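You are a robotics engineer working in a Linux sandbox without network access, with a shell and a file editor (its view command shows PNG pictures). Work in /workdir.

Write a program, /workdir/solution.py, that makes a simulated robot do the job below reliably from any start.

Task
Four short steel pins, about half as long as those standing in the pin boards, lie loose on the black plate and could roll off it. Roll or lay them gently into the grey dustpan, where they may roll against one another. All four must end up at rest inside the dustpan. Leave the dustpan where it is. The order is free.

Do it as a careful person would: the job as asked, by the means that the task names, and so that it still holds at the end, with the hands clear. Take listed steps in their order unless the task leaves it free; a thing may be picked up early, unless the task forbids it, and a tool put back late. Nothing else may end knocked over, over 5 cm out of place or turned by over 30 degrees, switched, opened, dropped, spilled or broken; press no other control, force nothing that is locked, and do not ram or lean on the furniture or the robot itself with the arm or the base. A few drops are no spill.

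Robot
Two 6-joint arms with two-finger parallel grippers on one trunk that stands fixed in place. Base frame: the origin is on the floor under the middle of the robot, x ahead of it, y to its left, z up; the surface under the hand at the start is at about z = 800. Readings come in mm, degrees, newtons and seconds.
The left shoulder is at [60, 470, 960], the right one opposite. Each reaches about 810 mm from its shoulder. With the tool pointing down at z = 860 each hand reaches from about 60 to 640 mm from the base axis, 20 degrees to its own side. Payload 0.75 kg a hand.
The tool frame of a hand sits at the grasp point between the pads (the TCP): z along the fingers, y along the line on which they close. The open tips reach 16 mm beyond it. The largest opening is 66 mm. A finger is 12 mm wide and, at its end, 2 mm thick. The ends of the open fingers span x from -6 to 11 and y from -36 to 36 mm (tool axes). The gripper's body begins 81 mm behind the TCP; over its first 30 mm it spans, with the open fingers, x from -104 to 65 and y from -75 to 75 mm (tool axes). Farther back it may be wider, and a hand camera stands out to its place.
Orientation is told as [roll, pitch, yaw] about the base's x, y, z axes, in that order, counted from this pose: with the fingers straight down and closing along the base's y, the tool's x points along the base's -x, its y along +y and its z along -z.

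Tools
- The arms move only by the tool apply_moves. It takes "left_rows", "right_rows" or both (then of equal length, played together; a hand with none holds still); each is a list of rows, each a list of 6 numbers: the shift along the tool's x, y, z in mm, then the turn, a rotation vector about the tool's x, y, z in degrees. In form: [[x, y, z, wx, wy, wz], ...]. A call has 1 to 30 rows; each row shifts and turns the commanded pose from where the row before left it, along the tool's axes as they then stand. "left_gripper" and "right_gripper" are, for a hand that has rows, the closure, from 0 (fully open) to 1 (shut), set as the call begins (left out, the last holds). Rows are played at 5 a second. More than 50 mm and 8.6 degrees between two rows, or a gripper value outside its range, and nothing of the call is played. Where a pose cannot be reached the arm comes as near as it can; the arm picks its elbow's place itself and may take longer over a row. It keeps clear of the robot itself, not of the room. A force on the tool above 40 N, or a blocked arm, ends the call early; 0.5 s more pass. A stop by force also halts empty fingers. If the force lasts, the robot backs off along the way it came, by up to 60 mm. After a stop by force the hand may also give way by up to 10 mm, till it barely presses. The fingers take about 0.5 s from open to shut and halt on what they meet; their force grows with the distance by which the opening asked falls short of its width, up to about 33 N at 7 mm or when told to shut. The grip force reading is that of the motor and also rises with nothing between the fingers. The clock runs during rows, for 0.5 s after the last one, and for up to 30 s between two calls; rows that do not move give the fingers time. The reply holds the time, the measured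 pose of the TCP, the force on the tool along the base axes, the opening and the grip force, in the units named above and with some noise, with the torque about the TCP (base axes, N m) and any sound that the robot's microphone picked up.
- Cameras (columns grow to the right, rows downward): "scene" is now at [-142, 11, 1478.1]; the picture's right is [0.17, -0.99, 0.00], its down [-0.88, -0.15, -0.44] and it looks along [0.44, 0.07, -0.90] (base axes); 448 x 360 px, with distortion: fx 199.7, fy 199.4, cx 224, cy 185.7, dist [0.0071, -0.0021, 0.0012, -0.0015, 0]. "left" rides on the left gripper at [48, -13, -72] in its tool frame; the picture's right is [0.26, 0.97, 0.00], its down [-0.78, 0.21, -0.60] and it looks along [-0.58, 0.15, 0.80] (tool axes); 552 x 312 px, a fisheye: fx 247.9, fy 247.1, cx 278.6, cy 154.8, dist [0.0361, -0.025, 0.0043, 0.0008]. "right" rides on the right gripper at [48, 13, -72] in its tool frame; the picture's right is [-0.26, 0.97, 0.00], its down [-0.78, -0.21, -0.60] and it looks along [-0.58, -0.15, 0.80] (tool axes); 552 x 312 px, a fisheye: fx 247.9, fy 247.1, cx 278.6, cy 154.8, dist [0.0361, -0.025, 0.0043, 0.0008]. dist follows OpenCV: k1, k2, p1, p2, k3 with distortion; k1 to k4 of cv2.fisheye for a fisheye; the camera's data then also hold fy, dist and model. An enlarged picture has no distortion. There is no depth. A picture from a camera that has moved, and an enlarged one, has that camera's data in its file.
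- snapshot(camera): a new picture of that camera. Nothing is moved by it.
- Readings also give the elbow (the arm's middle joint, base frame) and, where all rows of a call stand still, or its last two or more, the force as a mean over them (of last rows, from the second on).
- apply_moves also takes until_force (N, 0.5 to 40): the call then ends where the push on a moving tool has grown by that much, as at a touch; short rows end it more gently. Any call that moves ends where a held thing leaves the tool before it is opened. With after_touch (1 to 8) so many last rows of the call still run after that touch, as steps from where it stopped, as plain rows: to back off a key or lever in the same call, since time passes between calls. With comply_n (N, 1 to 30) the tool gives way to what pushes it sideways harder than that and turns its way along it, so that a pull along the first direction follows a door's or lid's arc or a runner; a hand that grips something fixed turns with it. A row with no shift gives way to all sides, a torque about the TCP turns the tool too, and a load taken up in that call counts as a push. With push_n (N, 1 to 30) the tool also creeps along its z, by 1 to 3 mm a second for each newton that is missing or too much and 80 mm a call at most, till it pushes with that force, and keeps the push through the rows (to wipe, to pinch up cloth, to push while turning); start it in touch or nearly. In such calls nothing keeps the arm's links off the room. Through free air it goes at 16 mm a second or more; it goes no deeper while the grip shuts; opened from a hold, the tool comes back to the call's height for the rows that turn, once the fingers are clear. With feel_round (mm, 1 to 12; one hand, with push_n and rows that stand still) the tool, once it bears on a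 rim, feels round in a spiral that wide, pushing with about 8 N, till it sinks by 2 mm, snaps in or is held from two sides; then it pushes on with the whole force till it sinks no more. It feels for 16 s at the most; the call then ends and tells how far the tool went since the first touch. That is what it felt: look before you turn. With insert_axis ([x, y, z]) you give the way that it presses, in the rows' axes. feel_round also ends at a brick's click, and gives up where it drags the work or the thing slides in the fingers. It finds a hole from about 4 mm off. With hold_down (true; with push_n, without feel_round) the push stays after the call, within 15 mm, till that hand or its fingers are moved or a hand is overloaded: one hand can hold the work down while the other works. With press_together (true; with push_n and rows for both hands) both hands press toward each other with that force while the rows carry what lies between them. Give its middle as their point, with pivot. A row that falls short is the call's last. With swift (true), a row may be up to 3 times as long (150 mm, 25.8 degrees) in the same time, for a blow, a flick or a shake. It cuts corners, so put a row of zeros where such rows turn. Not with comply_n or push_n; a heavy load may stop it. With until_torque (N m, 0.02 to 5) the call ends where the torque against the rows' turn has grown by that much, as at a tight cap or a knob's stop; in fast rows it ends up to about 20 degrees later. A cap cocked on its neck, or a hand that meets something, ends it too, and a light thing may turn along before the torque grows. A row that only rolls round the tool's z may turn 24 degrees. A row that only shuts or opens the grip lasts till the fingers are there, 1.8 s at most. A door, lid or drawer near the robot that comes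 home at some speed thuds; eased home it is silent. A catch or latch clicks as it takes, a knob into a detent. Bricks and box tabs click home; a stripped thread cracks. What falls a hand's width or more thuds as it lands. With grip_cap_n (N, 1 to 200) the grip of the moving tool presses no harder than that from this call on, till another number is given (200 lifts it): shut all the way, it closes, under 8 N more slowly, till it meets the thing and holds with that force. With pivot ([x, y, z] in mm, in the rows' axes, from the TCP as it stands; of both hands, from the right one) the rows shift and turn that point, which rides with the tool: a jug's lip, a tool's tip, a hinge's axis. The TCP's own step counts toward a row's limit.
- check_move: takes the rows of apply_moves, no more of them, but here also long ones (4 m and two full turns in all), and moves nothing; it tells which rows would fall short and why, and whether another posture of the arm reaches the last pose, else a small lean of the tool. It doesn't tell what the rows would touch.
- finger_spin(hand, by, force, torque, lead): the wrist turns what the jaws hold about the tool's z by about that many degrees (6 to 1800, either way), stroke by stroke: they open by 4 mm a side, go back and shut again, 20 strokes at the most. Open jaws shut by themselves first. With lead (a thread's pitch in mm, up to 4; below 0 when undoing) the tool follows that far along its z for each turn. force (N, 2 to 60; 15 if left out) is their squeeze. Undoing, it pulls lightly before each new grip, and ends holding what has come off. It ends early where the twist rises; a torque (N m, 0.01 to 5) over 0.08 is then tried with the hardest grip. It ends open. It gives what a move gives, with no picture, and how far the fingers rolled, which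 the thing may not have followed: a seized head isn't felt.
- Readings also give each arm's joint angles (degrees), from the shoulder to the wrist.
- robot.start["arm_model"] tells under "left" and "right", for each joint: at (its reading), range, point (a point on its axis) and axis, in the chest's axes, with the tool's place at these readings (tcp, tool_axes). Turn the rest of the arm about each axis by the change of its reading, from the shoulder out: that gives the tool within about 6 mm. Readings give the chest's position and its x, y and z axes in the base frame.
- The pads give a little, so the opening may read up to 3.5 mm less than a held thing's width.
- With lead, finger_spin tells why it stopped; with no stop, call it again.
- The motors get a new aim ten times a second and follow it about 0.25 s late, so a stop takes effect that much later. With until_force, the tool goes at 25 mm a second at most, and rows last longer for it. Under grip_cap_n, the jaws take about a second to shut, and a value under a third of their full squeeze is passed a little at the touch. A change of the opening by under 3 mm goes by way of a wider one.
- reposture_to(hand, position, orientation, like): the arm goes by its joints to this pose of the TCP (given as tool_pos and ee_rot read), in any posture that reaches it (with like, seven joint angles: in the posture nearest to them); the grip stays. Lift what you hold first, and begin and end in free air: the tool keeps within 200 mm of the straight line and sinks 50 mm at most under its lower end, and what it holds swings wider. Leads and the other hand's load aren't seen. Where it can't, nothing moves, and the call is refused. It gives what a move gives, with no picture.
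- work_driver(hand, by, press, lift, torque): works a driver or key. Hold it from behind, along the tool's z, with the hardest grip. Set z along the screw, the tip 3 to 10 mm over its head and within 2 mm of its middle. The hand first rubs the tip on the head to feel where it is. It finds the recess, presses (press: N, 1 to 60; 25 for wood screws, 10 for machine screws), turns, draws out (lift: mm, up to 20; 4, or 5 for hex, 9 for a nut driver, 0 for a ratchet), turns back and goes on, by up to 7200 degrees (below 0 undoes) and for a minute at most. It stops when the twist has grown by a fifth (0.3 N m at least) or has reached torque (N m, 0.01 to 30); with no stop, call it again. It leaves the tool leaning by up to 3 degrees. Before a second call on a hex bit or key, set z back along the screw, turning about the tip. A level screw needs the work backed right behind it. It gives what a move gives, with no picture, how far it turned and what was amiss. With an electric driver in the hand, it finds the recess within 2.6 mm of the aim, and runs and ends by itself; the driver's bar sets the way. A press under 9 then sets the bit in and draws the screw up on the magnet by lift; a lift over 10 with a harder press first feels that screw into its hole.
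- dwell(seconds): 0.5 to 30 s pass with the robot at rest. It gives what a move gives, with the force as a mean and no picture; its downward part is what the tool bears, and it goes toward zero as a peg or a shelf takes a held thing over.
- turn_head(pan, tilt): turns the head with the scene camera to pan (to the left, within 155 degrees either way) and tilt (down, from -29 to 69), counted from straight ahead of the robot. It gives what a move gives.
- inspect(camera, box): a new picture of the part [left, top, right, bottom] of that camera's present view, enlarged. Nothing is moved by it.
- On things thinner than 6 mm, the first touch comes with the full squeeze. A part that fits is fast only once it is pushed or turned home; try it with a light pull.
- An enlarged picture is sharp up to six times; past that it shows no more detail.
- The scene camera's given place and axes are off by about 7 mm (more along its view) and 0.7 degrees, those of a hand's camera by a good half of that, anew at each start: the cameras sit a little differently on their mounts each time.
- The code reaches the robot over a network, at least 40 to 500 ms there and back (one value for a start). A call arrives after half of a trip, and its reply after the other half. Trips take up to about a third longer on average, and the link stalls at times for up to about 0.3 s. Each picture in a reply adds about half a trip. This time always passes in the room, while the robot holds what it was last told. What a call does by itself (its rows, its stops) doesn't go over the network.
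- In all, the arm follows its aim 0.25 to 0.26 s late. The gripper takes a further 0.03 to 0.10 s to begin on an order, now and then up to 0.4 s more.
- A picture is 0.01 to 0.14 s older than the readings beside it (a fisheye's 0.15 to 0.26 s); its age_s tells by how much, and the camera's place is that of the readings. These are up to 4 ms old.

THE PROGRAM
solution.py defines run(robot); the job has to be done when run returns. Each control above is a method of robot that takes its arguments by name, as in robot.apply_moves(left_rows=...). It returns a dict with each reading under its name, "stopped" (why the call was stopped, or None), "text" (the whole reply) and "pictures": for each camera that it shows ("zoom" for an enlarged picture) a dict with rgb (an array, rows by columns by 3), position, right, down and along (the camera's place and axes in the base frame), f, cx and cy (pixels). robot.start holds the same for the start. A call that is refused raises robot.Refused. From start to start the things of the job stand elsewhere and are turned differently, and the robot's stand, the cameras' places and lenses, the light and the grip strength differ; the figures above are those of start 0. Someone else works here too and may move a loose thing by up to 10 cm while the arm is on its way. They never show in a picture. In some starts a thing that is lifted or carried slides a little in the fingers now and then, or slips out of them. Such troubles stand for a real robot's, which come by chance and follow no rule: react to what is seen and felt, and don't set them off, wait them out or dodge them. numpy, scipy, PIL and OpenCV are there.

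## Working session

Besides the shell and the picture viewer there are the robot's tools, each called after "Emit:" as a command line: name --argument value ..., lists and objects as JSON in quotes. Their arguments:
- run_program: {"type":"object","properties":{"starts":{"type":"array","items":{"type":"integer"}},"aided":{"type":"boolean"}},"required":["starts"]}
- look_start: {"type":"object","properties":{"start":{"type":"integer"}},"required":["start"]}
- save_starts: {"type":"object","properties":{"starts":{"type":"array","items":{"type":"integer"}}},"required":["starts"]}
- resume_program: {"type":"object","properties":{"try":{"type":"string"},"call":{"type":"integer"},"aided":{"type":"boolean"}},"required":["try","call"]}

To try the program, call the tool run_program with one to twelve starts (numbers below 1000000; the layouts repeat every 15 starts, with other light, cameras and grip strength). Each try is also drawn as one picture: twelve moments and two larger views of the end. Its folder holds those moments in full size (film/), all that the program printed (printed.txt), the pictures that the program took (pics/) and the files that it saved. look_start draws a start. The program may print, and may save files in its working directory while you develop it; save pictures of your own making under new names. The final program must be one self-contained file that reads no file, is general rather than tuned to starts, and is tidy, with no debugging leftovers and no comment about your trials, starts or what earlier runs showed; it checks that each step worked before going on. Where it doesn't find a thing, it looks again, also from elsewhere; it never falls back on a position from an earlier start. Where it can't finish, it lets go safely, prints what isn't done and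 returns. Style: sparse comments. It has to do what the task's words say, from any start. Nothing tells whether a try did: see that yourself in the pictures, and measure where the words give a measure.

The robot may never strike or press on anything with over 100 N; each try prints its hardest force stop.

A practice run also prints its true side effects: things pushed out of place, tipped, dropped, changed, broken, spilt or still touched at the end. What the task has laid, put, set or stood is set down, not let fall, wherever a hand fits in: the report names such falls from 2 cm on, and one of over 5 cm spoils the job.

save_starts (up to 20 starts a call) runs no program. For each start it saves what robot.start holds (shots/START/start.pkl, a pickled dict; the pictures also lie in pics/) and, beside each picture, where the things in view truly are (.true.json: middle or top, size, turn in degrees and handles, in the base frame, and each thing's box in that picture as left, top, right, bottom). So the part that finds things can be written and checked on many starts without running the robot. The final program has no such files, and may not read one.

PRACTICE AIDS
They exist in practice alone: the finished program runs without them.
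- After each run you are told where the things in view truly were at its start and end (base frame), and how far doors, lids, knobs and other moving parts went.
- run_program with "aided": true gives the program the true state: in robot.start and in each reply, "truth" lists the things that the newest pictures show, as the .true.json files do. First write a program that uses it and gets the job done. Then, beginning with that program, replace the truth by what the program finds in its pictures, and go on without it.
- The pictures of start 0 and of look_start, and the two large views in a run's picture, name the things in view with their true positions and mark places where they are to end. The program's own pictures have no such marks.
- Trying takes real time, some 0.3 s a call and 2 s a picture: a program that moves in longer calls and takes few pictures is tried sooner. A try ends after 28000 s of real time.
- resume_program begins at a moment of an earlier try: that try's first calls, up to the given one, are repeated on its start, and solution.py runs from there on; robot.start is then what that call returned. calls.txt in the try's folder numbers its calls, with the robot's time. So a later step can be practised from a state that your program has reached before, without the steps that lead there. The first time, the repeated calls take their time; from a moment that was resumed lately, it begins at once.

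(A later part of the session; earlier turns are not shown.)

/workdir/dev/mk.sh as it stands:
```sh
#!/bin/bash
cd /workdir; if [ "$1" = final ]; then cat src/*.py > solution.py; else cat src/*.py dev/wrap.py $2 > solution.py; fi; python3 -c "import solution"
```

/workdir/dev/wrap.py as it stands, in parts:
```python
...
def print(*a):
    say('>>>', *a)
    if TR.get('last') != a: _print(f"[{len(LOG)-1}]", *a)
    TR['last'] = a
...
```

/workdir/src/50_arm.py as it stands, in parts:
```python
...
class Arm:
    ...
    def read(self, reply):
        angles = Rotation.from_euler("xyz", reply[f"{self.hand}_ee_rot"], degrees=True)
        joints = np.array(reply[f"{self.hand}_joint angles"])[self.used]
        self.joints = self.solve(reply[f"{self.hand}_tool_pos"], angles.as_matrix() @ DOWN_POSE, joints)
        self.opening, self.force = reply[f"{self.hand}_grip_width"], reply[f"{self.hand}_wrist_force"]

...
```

```bash
cd /workdir; cat dev/wrap.py; dev/mk.sh; cp -r src dev/src_v4; ls runs | tail -5
```

```text
# ---- development wrapper
import pickle, traceback
np.set_printoptions(suppress=True, linewidth=220, precision=1)
_run = run
LOG = []; TR = {}; NOTES = []
class Proxy:
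    def __init__(s, r): s.r = r; s.start = r.start; s.Refused = r.Refused; LOG.append(('start', None, r.start)); TR['t'] = 0; TR['truth'] = r.start.get('truth', [])
    def __getattr__(s, n):
        def f(**k):
            r = getattr(s.r, n)(**k); LOG.append((n, k, r)); TR['t'] = r.get('time', TR['t'])
            if r.get('truth'): TR['truth'] = r['truth']
            return r
        return f
def truth():
    return _truth().replace(' t90', '').replace(' a0)', ')').replace(' a-0)', ')')
def _truth():
    T = TR['truth']; P = [t for t in T if 'top' in t and t['name'] == 'dustpan']
    if not P: return 'no pan'
    pan = np.array([*P[0]['top'][:2], P[0]['yaw']]); out = f'pan{pan}'
    for t in T:
        if t['name'].startswith('short'):
            c = np.array(t['centre']); l = to_local(pan, c)
            out += f" in({l[0]:.0f},{l[1]:.0f},{l[2]:.0f} a{wrap(t['yaw']-pan[2],180):.0f} t{t['tilt']})" if abs(l[0]) < 135 and abs(l[1]) < 125 else f" ({c[0]:.0f},{c[1]:.0f},{l[2]:.0f} a{t['yaw']+90:.0f} t{t['tilt']})"
    return out
_print = print; FILE = []
def say(*a):
    if not FILE: FILE.append(open('trace.txt', 'w'))
    _print(f"[{len(LOG)-1} {TR['t']:.0f}s]", *a, file=FILE[0], flush=True)
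def print(*a):
    say('>>>', *a)
    if TR.get('last') != a: _print(f"[{len(LOG)-1}]", *a)
    TR['last'] = a
def hook(obj, name, after):
    f = getattr(obj, name) if not isinstance(obj, dict) else obj[name]
    def g(*a, **k):
        r = f(*a, **k); after(r, *a, **k); return r
    if isinstance(obj, dict): obj[name] = g
    else: setattr(obj, name, g)
def note(kind, **k): NOTES.append(dict(kind=kind, call=len(LOG) - 1, truth=TR['truth'], **k))
def after_move(r, a, *t, **k):
    F = LOG[-1][2][a.hand + '_wrist_force']; note('move', hand=a.hand, target=t[-1], pose=a.pose, F=F, stretch=a.stretch(a.pose), w=a.opening)
    say('   move', a.hand[0], t[-1], 'err', a.pose - t[-1], f'F{np.linalg.norm(F):.0f} Fz{F[2]:.0f} w{a.opening}', truth() if a.holding and a.pose[2] < 835 else '')
hook(Arm, 'move', after_move)
_play = Arm.play
def play(a, rows, *x, **k):
    try: _play(a, rows, *x, **k)
    except Stopped as e:
        r = LOG[-1][2]; say('   STOP', str(e)[:110], a.pose, 'F', r[a.hand + '_wrist_force'], f'st{a.stretch(a.pose):.0f}', truth()); note('stop', hand=a.hand, pose=a.pose, why=str(e), until=k.get('until_force')); raise
Arm.play = play
hook(Arm, 'grip', lambda r, a, o: (say('   grip', o, a.opening, truth()), note('grip', hand=a.hand, pose=a.pose, o=o, w=a.opening)))
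hook(Arm, 'sight_pan', lambda r, a, v, p, s: (say('   sight', r, 'exp', p, 'jerr', a.joint_error), note('sight', hand=a.hand, view=(v.position, v.axes), pan=r)))
hook(Arm, 'look', lambda r, a: note('look', hand=a.hand, view=(r.position, r.axes), pose=a.pose, w=a.opening, mount=a.mount + a.mount_error))
hook(globals(), 'refind_pin', lambda r, v, p, *_: say('   refind', r, 'exp', p))
hook(globals(), 'plan_task', lambda t, *a: t and say('TASK', t.arm.hand, t.pin, f'cost{t.cost:.0f}', 'relay' if t.relay else '', t.grasp.pose, t.grasp.opening))
hook(Job, 'survey', lambda r, j, *a: (say('SURVEY', j.pan, 'loose', *j.loose, 'laid', *[np.r_[to_local(j.pan, to_base(p, [0, 0, 0]))[:2], wrap(p[2] - j.pan[2] - 90, 180)] for p in j.laid], '\n      truth', truth()), note('survey', pan=j.pan, loose=j.loose, laid=[p.copy() for p in j.laid], shift=j.shift)))
hook(Arm, 'touch_down', lambda r, a, t, h: (say(f'   touch {r:.1f}'), note('touch', r=r, holding=a.holding, hand=a.hand, stretch=a.stretch(a.pose))))
hook(Job, 'pick', lambda r, j, *a: (say('PICKED', j.hold.centre, truth()), note('picked', hold=tuple(j.hold))))
def after_carry(r, j, a, lay):
    q = held_pin(a.pose, j.hold).mean(axis=0); say('CARRIED believed', to_local(j.pan, q), truth()); note('carried', mid=q, pan=j.pan, hand=a.hand, pose=a.pose, stretch=a.stretch(a.pose), hold=tuple(j.hold))
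hook(Job, 'carry', after_carry)
def run(robot):
    try: _run(Proxy(robot))
    except Exception: traceback.print_exc(); print(traceback.format_exc())
    print('END', truth(), 'maxF', round(max(np.linalg.norm(n['F']) for n in NOTES if n['kind'] == 'move')))
    for n, k, r in LOG:
        for p in r.get('pictures', {}).values(): p['rgb'] = cv2.imencode('.png', p['rgb'])[1]
    pickle.dump((LOG, NOTES), open('trace.pkl', 'wb'))
020_start137
020_start138
020_start140
020_start145
020_start146
```

Emit:
run_program --starts '[150,151,152,154,162,163]' --aided true

```text
start 150: the program ran to its end; ended at 347 s after 199 calls; force stops 0; side effects: none; picture: runs/021_start150/film.png
truly, at the start (base frame, mm): short locating pin middle [306.0, 250.0, 811.0], turned -90.0 degrees; dustpan top [473.0, -88.0, 805.0], turned -5.0 degrees; short locating pin middle [305.0, -250.0, 811.0], turned -90.0 degrees; short locating pin middle [306.0, 330.0, 811.0], turned -90.0 degrees; short locating pin middle [305.0, -330.0, 811.0], turned -90.0 degrees; dustpan middle [435.0, -85.0, 832.0], turned -5.0 degrees; locating pin middle [693.0, -197.0, 1010.0], turned -90.0 degrees; marker pen middle [550.0, -420.0, 809.0], turned -90.0 degrees
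truly, at the end (base frame, mm): short locating pin middle [413.0, -75.0, 814.0], turned -12.0 degrees; dustpan top [473.0, -88.0, 805.0], turned -5.0 degrees; short locating pin middle [439.0, -90.0, 814.0], turned -11.0 degrees; short locating pin middle [512.0, -90.0, 815.0], turned -4.0 degrees; short locating pin middle [466.0, -90.0, 815.0], turned -6.0 degrees; marker pen middle [550.0, -420.0, 809.0], turned -90.0 degrees
truly, parts that move: long blank flange turns from -100 (shut) to 100 (open) degrees: 0 at the start, 0 to 0 on the way, 0 at the end; long blank flange turns from -100 (shut) to 100 (open) degrees: -0 at the start, -0 to -0 on the way, -0 at the end; long blank flange turns from -100 (shut) to 100 (open) degrees: -0 at the start, -0 to -0 on the way, -0 at the end
[86] Setback: the pin is no longer where it was.
[199] All four pins lie in the dustpan.
[199] END pan[473. -88.  -5.] in(-61,8,14 a-7) in(-34,-5,14 a-6) in(39,1,15 a1) in(-7,-3,15 a-1) maxF 29

start 151: the program ran to its end; ended at 239 s after 160 calls; force stops 0; side effects: none; picture: runs/021_start151/film.png
truly, at the start (base frame, mm): short locating pin middle [356.0, 300.0, 811.0], turned -90.0 degrees; dustpan top [420.0, -5.0, 805.0], turned 167.0 degrees; short locating pin middle [355.0, -200.0, 811.0], turned -90.0 degrees; short locating pin middle [356.0, 380.0, 811.0], turned -90.0 degrees; short locating pin middle [355.0, -280.0, 811.0], turned -90.0 degrees; dustpan middle [457.0, -13.0, 832.0], turned 167.0 degrees
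truly, at the end (base frame, mm): short locating pin middle [421.0, -6.0, 815.0], turned 166.0 degrees; dustpan top [421.0, -5.0, 805.0], turned 167.0 degrees; short locating pin middle [484.0, -9.0, 814.0], turned -9.0 degrees; short locating pin middle [380.0, 4.0, 815.0], turned -13.0 degrees; short locating pin middle [447.0, -10.0, 815.0], turned -14.0 degrees
[121] Setback: the pin is no longer where it was.
[160] All four pins lie in the dustpan.
[160] END pan[421.  -5. 167.] in(-0,1,15 a-1) in(-62,-10,14 a4) in(42,0,15) in(-26,-1,15 a-1) maxF 25

start 152: the program ran to its end; ended at 416 s after 223 calls; force stops 0; side effects: none; picture: runs/021_start152/film.png
truly, at the start (base frame, mm): short locating pin middle [356.0, 200.0, 811.0], turned -90.0 degrees; dustpan top [551.0, -114.0, 805.0], turned 1.0 degrees; short locating pin middle [355.0, -300.0, 811.0], turned -90.0 degrees; short locating pin middle [356.0, 280.0, 811.0], turned -90.0 degrees; short locating pin middle [355.0, -380.0, 811.0], turned -90.0 degrees; dustpan middle [513.0, -115.0, 832.0], turned 1.0 degrees; locating pin middle [743.0, -247.0, 1010.0], turned -90.0 degrees
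truly, at the end (base frame, mm): short locating pin middle [553.0, -114.0, 815.0], turned 0.0 degrees; dustpan top [551.0, -114.0, 805.0], turned 1.0 degrees; short locating pin middle [499.0, -135.0, 814.0], turned 7.0 degrees; short locating pin middle [601.0, -116.0, 815.0], turned 1.0 degrees; short locating pin middle [527.0, -118.0, 815.0], turned 2.0 degrees
truly, parts that move: long blank flange turns from -100 (shut) to 100 (open) degrees: 0 at the start, 0 to 0 on the way, 0 at the end; long blank flange turns from -100 (shut) to 100 (open) degrees: -0 at the start, -0 to -0 on the way, -0 at the end; long blank flange turns from -100 (shut) to 100 (open) degrees: -0 at the start, -0 to -0 on the way, -0 at the end
[22] Setback: the pin is no longer where it was.
[223] All four pins lie in the dustpan.
[223] END pan[ 551. -114.    1.] in(2,-0,15 a-1) in(-52,-20,14 a6) in(50,-3,15) in(-24,-4,15 a1) maxF 33

start 154: the program ran to its end; ended at 254 s after 169 calls; force stops 0; side effects: none; picture: runs/021_start154/film.png
truly, at the start (base frame, mm): short locating pin middle [306.0, 300.0, 811.0], turned -90.0 degrees; dustpan top [365.0, 140.0, 805.0], turned 179.0 degrees; short locating pin middle [306.0, -200.0, 811.0], turned -90.0 degrees; short locating pin middle [306.0, 380.0, 811.0], turned -90.0 degrees; short locating pin middle [306.0, -280.0, 811.0], turned -90.0 degrees; dustpan middle [403.0, 139.0, 832.0], turned 179.0 degrees; locating pin middle [693.0, -147.0, 1010.0], turned -90.0 degrees
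truly, at the end (base frame, mm): short locating pin middle [361.0, 132.0, 815.0], turned 179.0 degrees; dustpan top [365.0, 140.0, 805.0], turned 179.0 degrees; short locating pin middle [385.0, 127.0, 815.0], turned 177.0 degrees; short locating pin middle [319.0, 137.0, 815.0], turned 179.0 degrees; short locating pin middle [431.0, 126.0, 814.0], turned -3.0 degrees; dustpan middle [403.0, 139.0, 832.0], turned 179.0 degrees; marker pen middle [550.0, -370.0, 809.0], turned -90.0 degrees
[24] Setback: the pin is no longer where it was.
[107] Setback: stopped in row 15 (left hand): the held thing left the tool; the commanded pose is now the measured one.
[169] All four pins lie in the dustpan.
[169] END pan[365. 140. 179.] in(4,8,15) in(-20,13,15 a-2) in(46,4,15) in(-66,13,14 a-2) maxF 24

start 162: the program ran to its end; ended at 250 s after 150 calls; force stops 0; side effects: none; picture: runs/021_start162/film.png
truly, at the start (base frame, mm): short locating pin middle [356.0, 200.0, 811.0], turned -90.0 degrees; dustpan top [458.0, -45.0, 805.0], turned 22.0 degrees; short locating pin middle [356.0, -300.0, 811.0], turned -90.0 degrees; short locating pin middle [356.0, 280.0, 811.0], turned -90.0 degrees; short locating pin middle [356.0, -380.0, 811.0], turned -90.0 degrees; dustpan middle [423.0, -59.0, 832.0], turned 22.0 degrees
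truly, at the end (base frame, mm): short locating pin middle [453.0, -27.0, 815.0], turned -150.0 degrees; dustpan top [458.0, -45.0, 805.0], turned 22.0 degrees; short locating pin middle [404.0, -62.0, 814.0], turned -160.0 degrees; short locating pin middle [487.0, -12.0, 815.0], turned -158.0 degrees; short locating pin middle [440.0, -49.0, 814.0], turned 31.0 degrees
truly, parts that move: long blank flange turns from -100 (shut) to 100 (open) degrees: 0 at the start, 0 to 0 on the way, 0 at the end; long blank flange turns from -100 (shut) to 100 (open) degrees: -0 at the start, -0 to -0 on the way, -0 at the end
[114] Setback: the pin is no longer where it was.
[150] All four pins lie in the dustpan.
[150] END pan[458. -45.  22.] in(2,19,15 a8) in(-56,4,14 a-2) in(39,20,15) in(-18,3,14 a9) maxF 31

start 163: the program ran to its end; ended at 247 s after 154 calls; force stops 0; side effects: none; picture: runs/021_start163/film.png
truly, at the start (base frame, mm): short locating pin middle [306.0, 200.0, 811.0], turned -90.0 degrees; dustpan top [346.0, -108.0, 805.0], turned 169.0 degrees; short locating pin middle [305.0, -300.0, 811.0], turned -90.0 degrees; short locating pin middle [306.0, 280.0, 811.0], turned -90.0 degrees; short locating pin middle [305.0, -380.0, 811.0], turned -90.0 degrees; dustpan middle [383.0, -115.0, 832.0], turned 169.0 degrees; locating pin middle [693.0, -247.0, 1010.0], turned -90.0 degrees; marker pen middle [550.0, -470.0, 809.0], turned -90.0 degrees; locating pin middle [694.0, -500.0, 1029.0], turned -90.0 degrees
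truly, at the end (base frame, mm): short locating pin middle [332.0, -105.0, 815.0], turned 170.0 degrees; dustpan top [346.0, -108.0, 805.0], turned 169.0 degrees; short locating pin middle [414.0, -117.0, 814.0], turned -11.0 degrees; short locating pin middle [300.0, -100.0, 815.0], turned 170.0 degrees; short locating pin middle [365.0, -111.0, 815.0], turned -11.0 degrees; dustpan middle [383.0, -115.0, 832.0], turned 169.0 degrees; marker pen middle [550.0, -470.0, 809.0], turned -90.0 degrees
[24] Setback: the pin is no longer where it was.
[154] All four pins lie in the dustpan.
[154] END pan[ 346. -108.  169.] in(14,-0,15 a1) in(-68,-4,14) in(47,1,15 a1) in(-19,-1,15) maxF 28
```

View /workdir/runs/021_start152/film.png

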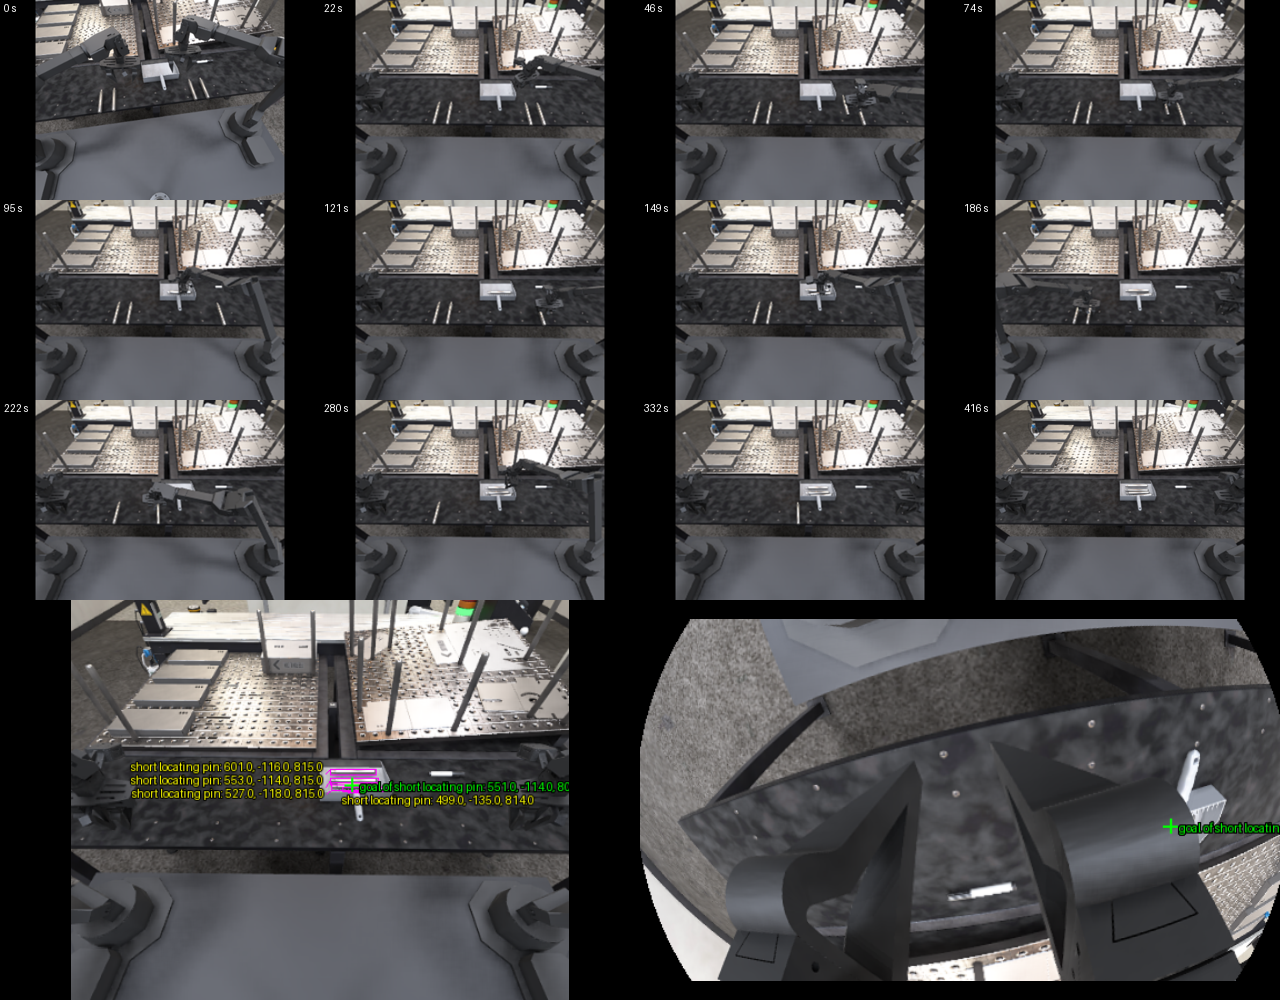

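```bash
cd /workdir; for s in 150 151 152 154 162 163; do echo == $s; grep -E "sight|TASK|>>>|STOP" runs/021_start$s/trace.txt | cut -c1-190; done
```

```text
== 150
[9 14s]    sight [476.8 -83.6  -5.3] exp [469.9 -90.9  -5.3] jerr [ 0.8 -0.4  1.  -2.5 -1.5  0.8]
[11 17s]    sight [471.  -91.3  -5.3] exp [476.8 -83.6  -5.3] jerr [ 1.  -0.8  1.8 -2.5 -3.1  1.1]
[14 24s]    sight [475.  -87.8  -5.3] exp [469.9 -90.9  -5.3] jerr [-0.9  0.3 -0.1  2.5  0.2 -2.1]
[16 28s]    sight [473.8 -88.4  -5.3] exp [475.  -87.8  -5.3] jerr [-1.1  0.3 -0.4  2.9  0.7 -2.5]
[20 32s] TASK left [300.5 249.6   0. ] cost68  [296.8 247.8 821.4   0.   10.   33. ] 44.0
[50 85s] TASK right [ 300.  -252.9    0. ] cost29  [ 301.7 -252.9  817.1    0.     0.    10. ] 44.0
[82 140s] TASK right [ 300.  -332.9    0. ] cost33  [ 301.7 -332.9  817.1    0.     0.    10. ] 44.0
[86 149s] >>> Setback: the pin is no longer where it was.
[91 154s] TASK right [ 310.6 -428.9  357.5] cost41  [ 312.2 -429.   817.1   -2.5    0.    10. ] 44.0
[128 223s] TASK left [301.  330.4   0. ] cost98 relay [303.7 330.4 816.    0.    0.    0. ] 44.0
[161 279s] TASK right [296.5  59.4  14.5] cost28  [296.3  59.3 817.8  14.5   0.   26. ] 44.0
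[199 347s] >>> All four pins lie in the dustpan.
[199 347s] >>> END pan[473. -88.  -5.] in(-61,8,14 a-7) in(-34,-5,14 a-6) in(39,1,15 a1) in(-7,-3,15 a-1) maxF 29
== 151
[9 12s]    sight [415.4  -5.2 167.3] exp [405.3   9.5 167.3] jerr [-1.1  1.7 -3.4  3.1  5.7 -3. ]
[11 16s]    sight [415.   -6.1 167.3] exp [415.4  -5.2 167.3] jerr [-1.1  1.6 -3.1  3.3  5.  -4.3]
[14 23s]    sight [411.9   4.  167.3] exp [405.3   9.5 167.3] jerr [-0.3  1.4 -1.7  1.2  2.9 -3.7]
[16 26s]    sight [416.    0.6 167.3] exp [411.9   4.  167.3] jerr [-0.2  1.3 -1.8  0.6  3.  -3.1]
[20 30s] TASK right [ 346.  -199.6    1. ] cost25  [ 346.7 -199.6  817.6    1.     0.    18. ] 44.0
[50 75s] TASK right [ 346.5 -280.     0.8] cost31  [ 347.2 -280.   817.6    0.8    0.    18. ] 44.0
[83 128s] TASK left [342.5 303.2   0.2] cost34  [344.2 303.3 817.1   0.2   0.   10. ] 44.0
[117 178s] TASK left [341.5 383.9   0. ] cost42  [343.2 383.9 817.1   0.    0.   10. ] 44.0
[121 185s] >>> Setback: the pin is no longer where it was.
[126 189s] TASK left [393.  308.1 349.8] cost34  [394.7 307.8 817.1 -10.2   0.   10. ] 44.0
[160 238s] >>> All four pins lie in the dustpan.
[160 238s] >>> END pan[421.  -5. 167.] in(-0,1,15 a-1) in(-62,-10,14 a4) in(42,0,15) in(-26,-1,15 a-1) maxF 25
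== 152
[9 15s]    sight [ 541.1 -143.8   -0.1] exp [ 565.1 -122.7   -0.1] jerr [ 0.4  0.9 -1.7 -1.   2.6 -3.4]
[12 22s]    sight [ 554.  -116.4   -0.1] exp [ 565.1 -122.7   -0.1] jerr [-1.4  0.7 -1.8  3.5  3.   2.1]
[14 26s]    sight [ 549.4 -109.2   -0.1] exp [ 554.  -116.4   -0.1] jerr [-1.5  0.4 -0.8  4.3  1.3  1.6]
[18 31s] TASK right [ 342.  -310.    -0.8] cost33  [ 342.7 -310.   817.6   -0.8    0.    18. ] 44.0
[22 43s] >>> Setback: the pin is no longer where it was.
[27 48s] TASK right [ 415.  -308.9   -0.8] cost28  [ 416.7 -308.9  817.1   -0.8    0.    10. ] 44.0
[58 106s] TASK right [ 340.5 -390.    -1. ] cost39  [ 342.2 -390.   817.1   -1.     0.    10. ] 44.0
[90 166s] TASK left [348.5 190.8  -0.8] cost90 relay [351.2 190.7 816.   -0.8   0.    0. ] 44.0
[117 213s] TASK right [348.    7.1   1.5] cost30  [348.7   7.1 817.6   1.5   0.   18. ] 44.0
[153 286s] TASK left [348.5 270.8   0. ] cost101 relay [351.2 270.8 816.    0.    0.    0. ] 44.0
[188 348s] TASK right [345.    7.5   1.8] cost34  [345.7   7.5 817.6   1.8   0.   18. ] 44.0
[223 416s] >>> All four pins lie in the dustpan.
[223 416s] >>> END pan[ 551. -114.    1.] in(2,-0,15 a-1) in(-52,-20,14 a6) in(50,-3,15) in(-24,-4,15 a1) maxF 33
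== 154
[9 12s]    sight [ 370.3  150.4 -180.7] exp [ 349.3  140.2 -180.7] jerr [ 0.2 -0.5  0.1 -0.9 -0.3  3.2]
[11 15s]    sight [ 368.5  143.8 -180.7] exp [ 370.3  150.4 -180.7] jerr [-0.1 -0.6  0.9  0.3 -1.7  1.2]
[14 22s]    sight [ 359.7  141.7 -180.7] exp [ 349.3  140.2 -180.7] jerr [ 0.2  0.8 -1.  -0.4  1.5 -1.7]
[16 25s]    sight [ 362.5  142.2 -180.7] exp [ 359.7  141.7 -180.7] jerr [ 0.2  0.8 -1.  -0.4  1.6 -1.7]
[20 29s] TASK right [ 302.  -198.9   -0.2] cost50  [ 300.9 -198.9  817.6   -0.2    0.    33. ] 44.0
[24 36s] >>> Setback: the pin is no longer where it was.
[29 41s] TASK right [ 390.  -227.1   -0.5] cost54  [ 389.7 -227.1  817.8   -0.5    0.    26. ] 44.0
[62 90s] TASK right [ 302.  -280.8    0. ] cost59  [ 298.3 -276.4  821.     0.   -10.    33. ] 39.0
[93 141s] TASK left [301.  304.2   0. ] cost24  [303.7 306.8 816.    0.    0.    0. ] 39.0
[107 161s]    STOP stopped in row 15 (left hand): the held thing left the tool; the commanded pose is now the measured one [296.6 370.7 864.3 -62.2   0.1   0.1] F [-4.6, 1.4, 3.5] st277 pan[
[107 161s] >>> Setback: stopped in row 15 (left hand): the held thing left the tool; the commanded pose is now the measured one.
[112 165s] TASK left [266.7 304.6 337.2] cost24  [268.2 304.  817.1 -22.8   0.   10. ] 44.0
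[141 210s] TASK left [300.  386.   -0.5] cost28  [302.7 386.  816.   -0.5   0.    0. ] 44.0
[169 254s] >>> All four pins lie in the dustpan.
[169 254s] >>> END pan[365. 140. 179.] in(4,8,15) in(-20,13,15 a-2) in(46,4,15) in(-66,13,14 a-2) maxF 24
== 162
[9 14s]    sight [458.3 -43.7  22. ] exp [464.4 -51.2  22. ] jerr [ 0.2  0.5 -0.5 -0.7  0.9  2.2]
[11 16s]    sight [457.1 -48.4  22. ] exp [458.3 -43.7  22. ] jerr [ 0.3  0.1 -0.1 -1.   0.2  2.5]
[14 23s]    sight [460.9 -44.6  22. ] exp [464.4 -51.2  22. ] jerr [-1.3 -0.4  0.4  3.1 -0.7  0.8]
[16 27s]    sight [460.1 -42.3  22. ] exp [460.9 -44.6  22. ] jerr [-1.3 -0.5  0.9  3.3 -1.5  0.6]
[20 32s] TASK right [ 349.5 -301.8    0. ] cost33  [ 351.2 -301.8  817.1    0.     0.    10. ] 44.0
[50 83s] TASK right [ 348.5 -381.4    0. ] cost41  [ 350.2 -381.4  817.1    0.     0.    10. ] 44.0
[81 138s] TASK left [351.  201.1   0. ] cost35  [350.7 201.1 817.8   0.    0.   26. ] 44.0
[110 186s] TASK left [351.5 281.8   0. ] cost49  [351.2 281.8 817.8   0.    0.   26. ] 44.0
[114 194s] >>> Setback: the pin is no longer where it was.
[119 199s] TASK left [404.5 249.8 356. ] cost42  [404.2 249.9 817.8  -4.    0.   26. ] 44.0
[150 249s] >>> All four pins lie in the dustpan.
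[150 249s] >>> END pan[458. -45.  22.] in(2,19,15 a8) in(-56,4,14 a-2) in(39,20,15) in(-18,3,14 a9) maxF 31
== 163
[9 14s]    sight [ 348.1 -107.   169.2] exp [ 343.4 -105.3  169.2] jerr [-1.3 -0.7  0.9  3.7 -1.5 -0.4]
[11 16s]    sight [ 350.2 -110.3  169.2] exp [ 348.1 -107.   169.2] jerr [-1.2 -0.9  1.2  3.4 -2.1 -0.1]
[14 24s]    sight [ 350.5 -107.3  169.2] exp [ 343.4 -105.3  169.2] jerr [-1.5  1.  -0.9  3.   1.5 -0.7]
[16 28s]    sight [ 349.7 -104.1  169.2] exp [ 350.5 -107.3  169.2] jerr [-1.8  0.6 -1.   4.   1.9 -1.2]
[20 32s] TASK right [ 304.5 -300.8    0. ] cost23  [ 306.2 -300.8  817.1    0.     0.    10. ] 44.0
[24 40s] >>> Setback: the pin is no longer where it was.
[29 45s] TASK right [ 343.5 -336.4    2. ] cost26  [ 345.2 -336.3  817.1    2.     0.    10. ] 44.0
[58 91s] TASK right [ 303.5 -381.     0.5] cost29  [ 306.2 -381.   816.     0.5    0.     0. ] 44.0
[89 141s] TASK left [305.5 201.1   0. ] cost37  [305.2 201.1 817.8   0.    0.   26. ] 44.0
[121 194s] TASK left [304.5 280.4  -0.5] cost44  [305.2 280.4 817.6  -0.5   0.   18. ] 44.0
[154 246s] >>> All four pins lie in the dustpan.
[154 246s] >>> END pan[ 346. -108.  169.] in(14,-0,15 a1) in(-68,-4,14) in(47,1,15 a1) in(-19,-1,15) maxF 28
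```

```bash
cd /workdir; cat dev/c4.py; time python3 dev/c4.py 2>&1 | tail -40
```

```text
exec(open('dev/lib.py').read())
class Fake: pass
LAY=pickle.load(open('dev/layouts.pkl','rb'));ims=[]
def P(p): return (int((620-p[1])*0.5),int((780-p[0])*0.5))
for s in [int(a) for a in sys.argv[1:]] or range(15):
    st,pan,T=LAY[s];rb=Fake();rb.start=st;arms=[Arm(rb,h) for h in SIDE];loose=list(T);laid=[];t0=time.time();x0=T[0][0]
    area=((x0+5,x0+131),(min(p[1] for p in T),max(p[1] for p in T)))
    print(s,pan);im=np.zeros((300,620,3),np.uint8)
    for f,_ in PAN_FACES[3:]: cv2.polylines(im,[np.array([P(p) for p in to_base(pan,f)])],True,(200,200,200))
    cv2.line(im,*[P(p) for p in to_base(pan,HANDLE)],(200,200,200),6);cv2.line(im,P([x0-85,620]),P([x0-85,-620]),(90,90,90))
    for k in range(8):
        if not loose: break
        t=plan_task(arms,pan,loose,laid,area,[])
        if not t: print('   none');break
        loose=[p for p in loose if p is not t.pin];a=t.arm;g=t.grasp;pose=shifted(g.pose,3*UP);hold=hold_at(pose,t.pin,PIN_R)
        l=plan_set_down(a,hold,pan,loose+laid,area,[t.taker]) if t.relay else plan_lay(a,hold,pan,laid)
        if not l: print('   no spot');break
        r=plan_route(a,hold,pose,shifted(l.pose,l.push),terrain(pan,loose+laid),x0-7)
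        bot=np.array([held_pin(p,hold)[0,2]-PIN_R-PLATE_Z for p in r]);d=np.r_[0,np.linalg.norm(np.diff(r[:,:2],axis=0),axis=1)]
        mid=to_local(pan,held_pin(l.pose,hold).mean(axis=0))
        print('  ',a.hand[0],'R' if t.relay else ' ',f'c{t.cost:.0f} g{g.cost:.1f} w{g.opening} r{g.pose[4]} lay',l.pose[3:],l.pose[:2] if t.relay else mid[:2],f'push{np.linalg.norm(l.push):.0f} st{a.stretch(l.pose):.0f}/{a.stretch(r).max():.0f} len{d.sum():.0f} hmax{bot.max():.0f} >48:{d[bot>48].sum():.0f}')
        if k in (0,3) or t.relay:
            for p,b in zip(r[::2],bot[::2]): q=held_pin(p,hold);cv2.line(im,P(q[0]),P(q[-1]),(0,255,0) if b<30 else (0,255,255) if b<48 else (0,0,255))
        new=np.array([*on_tool(l.pose,hold.centre)[:2],l.pose[3]+(hold.sign<0)*180])
        if t.relay: loose.append(new);continue
        laid=[np.array([*to_base(pan,[min(to_local(pan,to_base(p,[0,0,0]))[0],mid[0]-31-22*(len(laid)-1-j)),0,0])[:2],p[2]]) for j,p in enumerate(laid)]+[new]
    print(f'   {time.time()-t0:.1f}s');cv2.putText(im,str(s),(5,20),0,0.6,(255,255,255));ims.append(im[:,60:560])
while len(ims)%3: ims.append(0*ims[0])
cv2.imwrite('dev/m1.png',np.vstack([np.hstack(ims[i:i+3]) for i in range(0,len(ims),3)]))
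   r   c73 g19.2 w39.0 r-10.0 lay [ 63. -12.  33.] [ 35. -14.] push0 st555/557 len481 hmax39 >48:0
   l R c111 g1.6 w44.0 r0.0 lay [-45.   0.  18.] [350.9 -45.9] push0 st535/538 len395 hmax84 >48:176
   r   c47 g9.4 w44.0 r0.0 lay [ 63. -24.  33.] [ 50. -14.] push16 st550/559 len470 hmax46 >48:0
   8.5s
9 [458.  66. 171.]
   r   c47 g4.2 w44.0 r0.0 lay [ 81. -24.  26.] [-15.  14.] push0 st544/546 len429 hmax38 >48:0
   r   c56 g1.6 w44.0 r0.0 lay [ 81. -24.  18.] [40. 14.] push0 st545/548 len434 hmax40 >48:0
   l   c28 g0.1 w44.0 r0.0 lay [-99.   0.   0.] [45.  0.] push26 st533/520 len228 hmax46 >48:0
   l   c33 g0.0 w44.0 r0.0 lay [-99.   0.   0.] [50.  0.] push26 st529/516 len271 hmax46 >48:0
   2.9s
10 [ 533.  -38. -105.]
   l   c60 g3.4 w44.0 r0.0 lay [-15. -24.  26.] [  0. -14.] push0 st562/565 len330 hmax66 >48:181
   l   c102 g19.7 w39.0 r10.0 lay [-23. -24.  33.] [  5. -14.] push37 st547/570 len429 hmax66 >48:212
   r   c32 g1.2 w44.0 r0.0 lay [-15.  12.  18.] [40. -0.] push7 st538/537 len208 hmax46 >48:0
   r   c38 g1.1 w44.0 r0.0 lay [-15.  12.  18.] [50.  0.] push21 st530/526 len260 hmax46 >48:0
   4.4s
11 [555.   3. -95.]
   l   c46 g3.4 w44.0 r0.0 lay [ -5. -24.  26.] [  0. -14.] push0 st549/552 len302 hmax66 >48:186
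   l   c80 g8.1 w39.0 r10.0 lay [ -5. -24.  26.] [  5. -14.] push26 st549/570 len406 hmax66 >48:191
   r   c41 g1.2 w44.0 r0.0 lay [-5. 24. 18.] [ 45. -14.] push0 st538/540 len254 hmax25 >48:0
   r   c47 g1.1 w44.0 r0.0 lay [-5. 24. 18.] [50.  0.] push26 st544/536 len305 hmax46 >48:0
   2.8s
12 [458. -45.  22.]
   r   c32 g0.4 w44.0 r0.0 lay [112.  -6.  10.] [-15.  -0.] push0 st536/542 len454 hmax51 >48:60
   r   c41 g0.3 w44.0 r0.0 lay [112. -18.  10.] [-0. -0.] push16 st511/544 len493 hmax47 >48:0
   l   c35 g2.5 w44.0 r0.0 lay [-68.  18.  26.] [15. 14.] push16 st536/544 len381 hmax46 >48:0
   l   c48 g6.7 w44.0 r0.0 lay [-68.  18.  26.] [40. 14.] push6 st543/549 len407 hmax46 >48:0
   3.4s
13 [ 346. -108.  169.]
   r   c23 g0.4 w44.0 r0.0 lay [79. -6. 10.] [-25.   0.] push0 st433/438 len223 hmax66 >48:114
   r   c29 g0.0 w44.0 r0.0 lay [79.  0.  0.] [-15.  -0.] push21 st469/467 len291 hmax66 >48:105
   l   c36 g2.6 w44.0 r0.0 lay [-101.   12.   26.] [15.  0.] push1 st539/542 len365 hmax46 >48:0
   l   c44 g1.2 w44.0 r0.0 lay [-101.   12.   18.] [45.  0.] push1 st542/546 len373 hmax46 >48:0
   2.9s
14 [507.  10.  -6.]
   l   c38 g1.2 w44.0 r0.0 lay [-96.  18.  18.] [-5. 14.] push0 st540/551 len451 hmax52 >48:53
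   l   c50 g1.6 w44.0 r0.0 lay [-96.  24.  18.] [ 5. 14.] push21 st532/553 len455 hmax51 >48:50
   r   c46 g4.2 w44.0 r0.0 lay [ 84. -24.  26.] [  5. -14.] push31 st527/550 len429 hmax46 >48:0
   r   c55 g8.4 w39.0 r-10.0 lay [ 84. -24.  26.] [ 40. -14.] push0 st547/553 len460 hmax46 >48:0
   3.7s
real	1m33.172s
user	1m32.183s
sys	0m0.439s
```

```bash
cd /workdir; cat src/*.py > /tmp/fin.py; python3 -m pyflakes /tmp/fin.py 2>&1 | head; awk 'length>120 {print FILENAME": "FNR": "length}' src/*.py; python3 - <<'E'
import re
s=open('/tmp/fin.py').read()
names=set(re.findall(r'^(?:def|class) (\w+)',s,re.M))|set(re.findall(r'\b[A-Z][A-Z_]{1,}\b',s))|set(re.findall(r'^    def (\w+)',s,re.M))|set(re.findall(r'self\.(\w+)',s))
for n in sorted(names):
    c=len(re.findall(r'\b'+n+r'\b',s))
    if c<2: print('once',n)
E
```

```text
python3.13: No module named pyflakes
src/30_pan.py: 83: 122
src/60_plan.py: 96: 121
src/60_plan.py: 97: 121
src/60_plan.py: 134: 138
src/60_plan.py: 150: 121
src/60_plan.py: 255: 129
src/60_plan.py: 268: 131
once BORDER_CONSTANT
once BORDER_REPLICATE
once INTER_LINEAR
once INTER_NEAREST
once MORPH_ELLIPSE
once MORPH_OPEN
```

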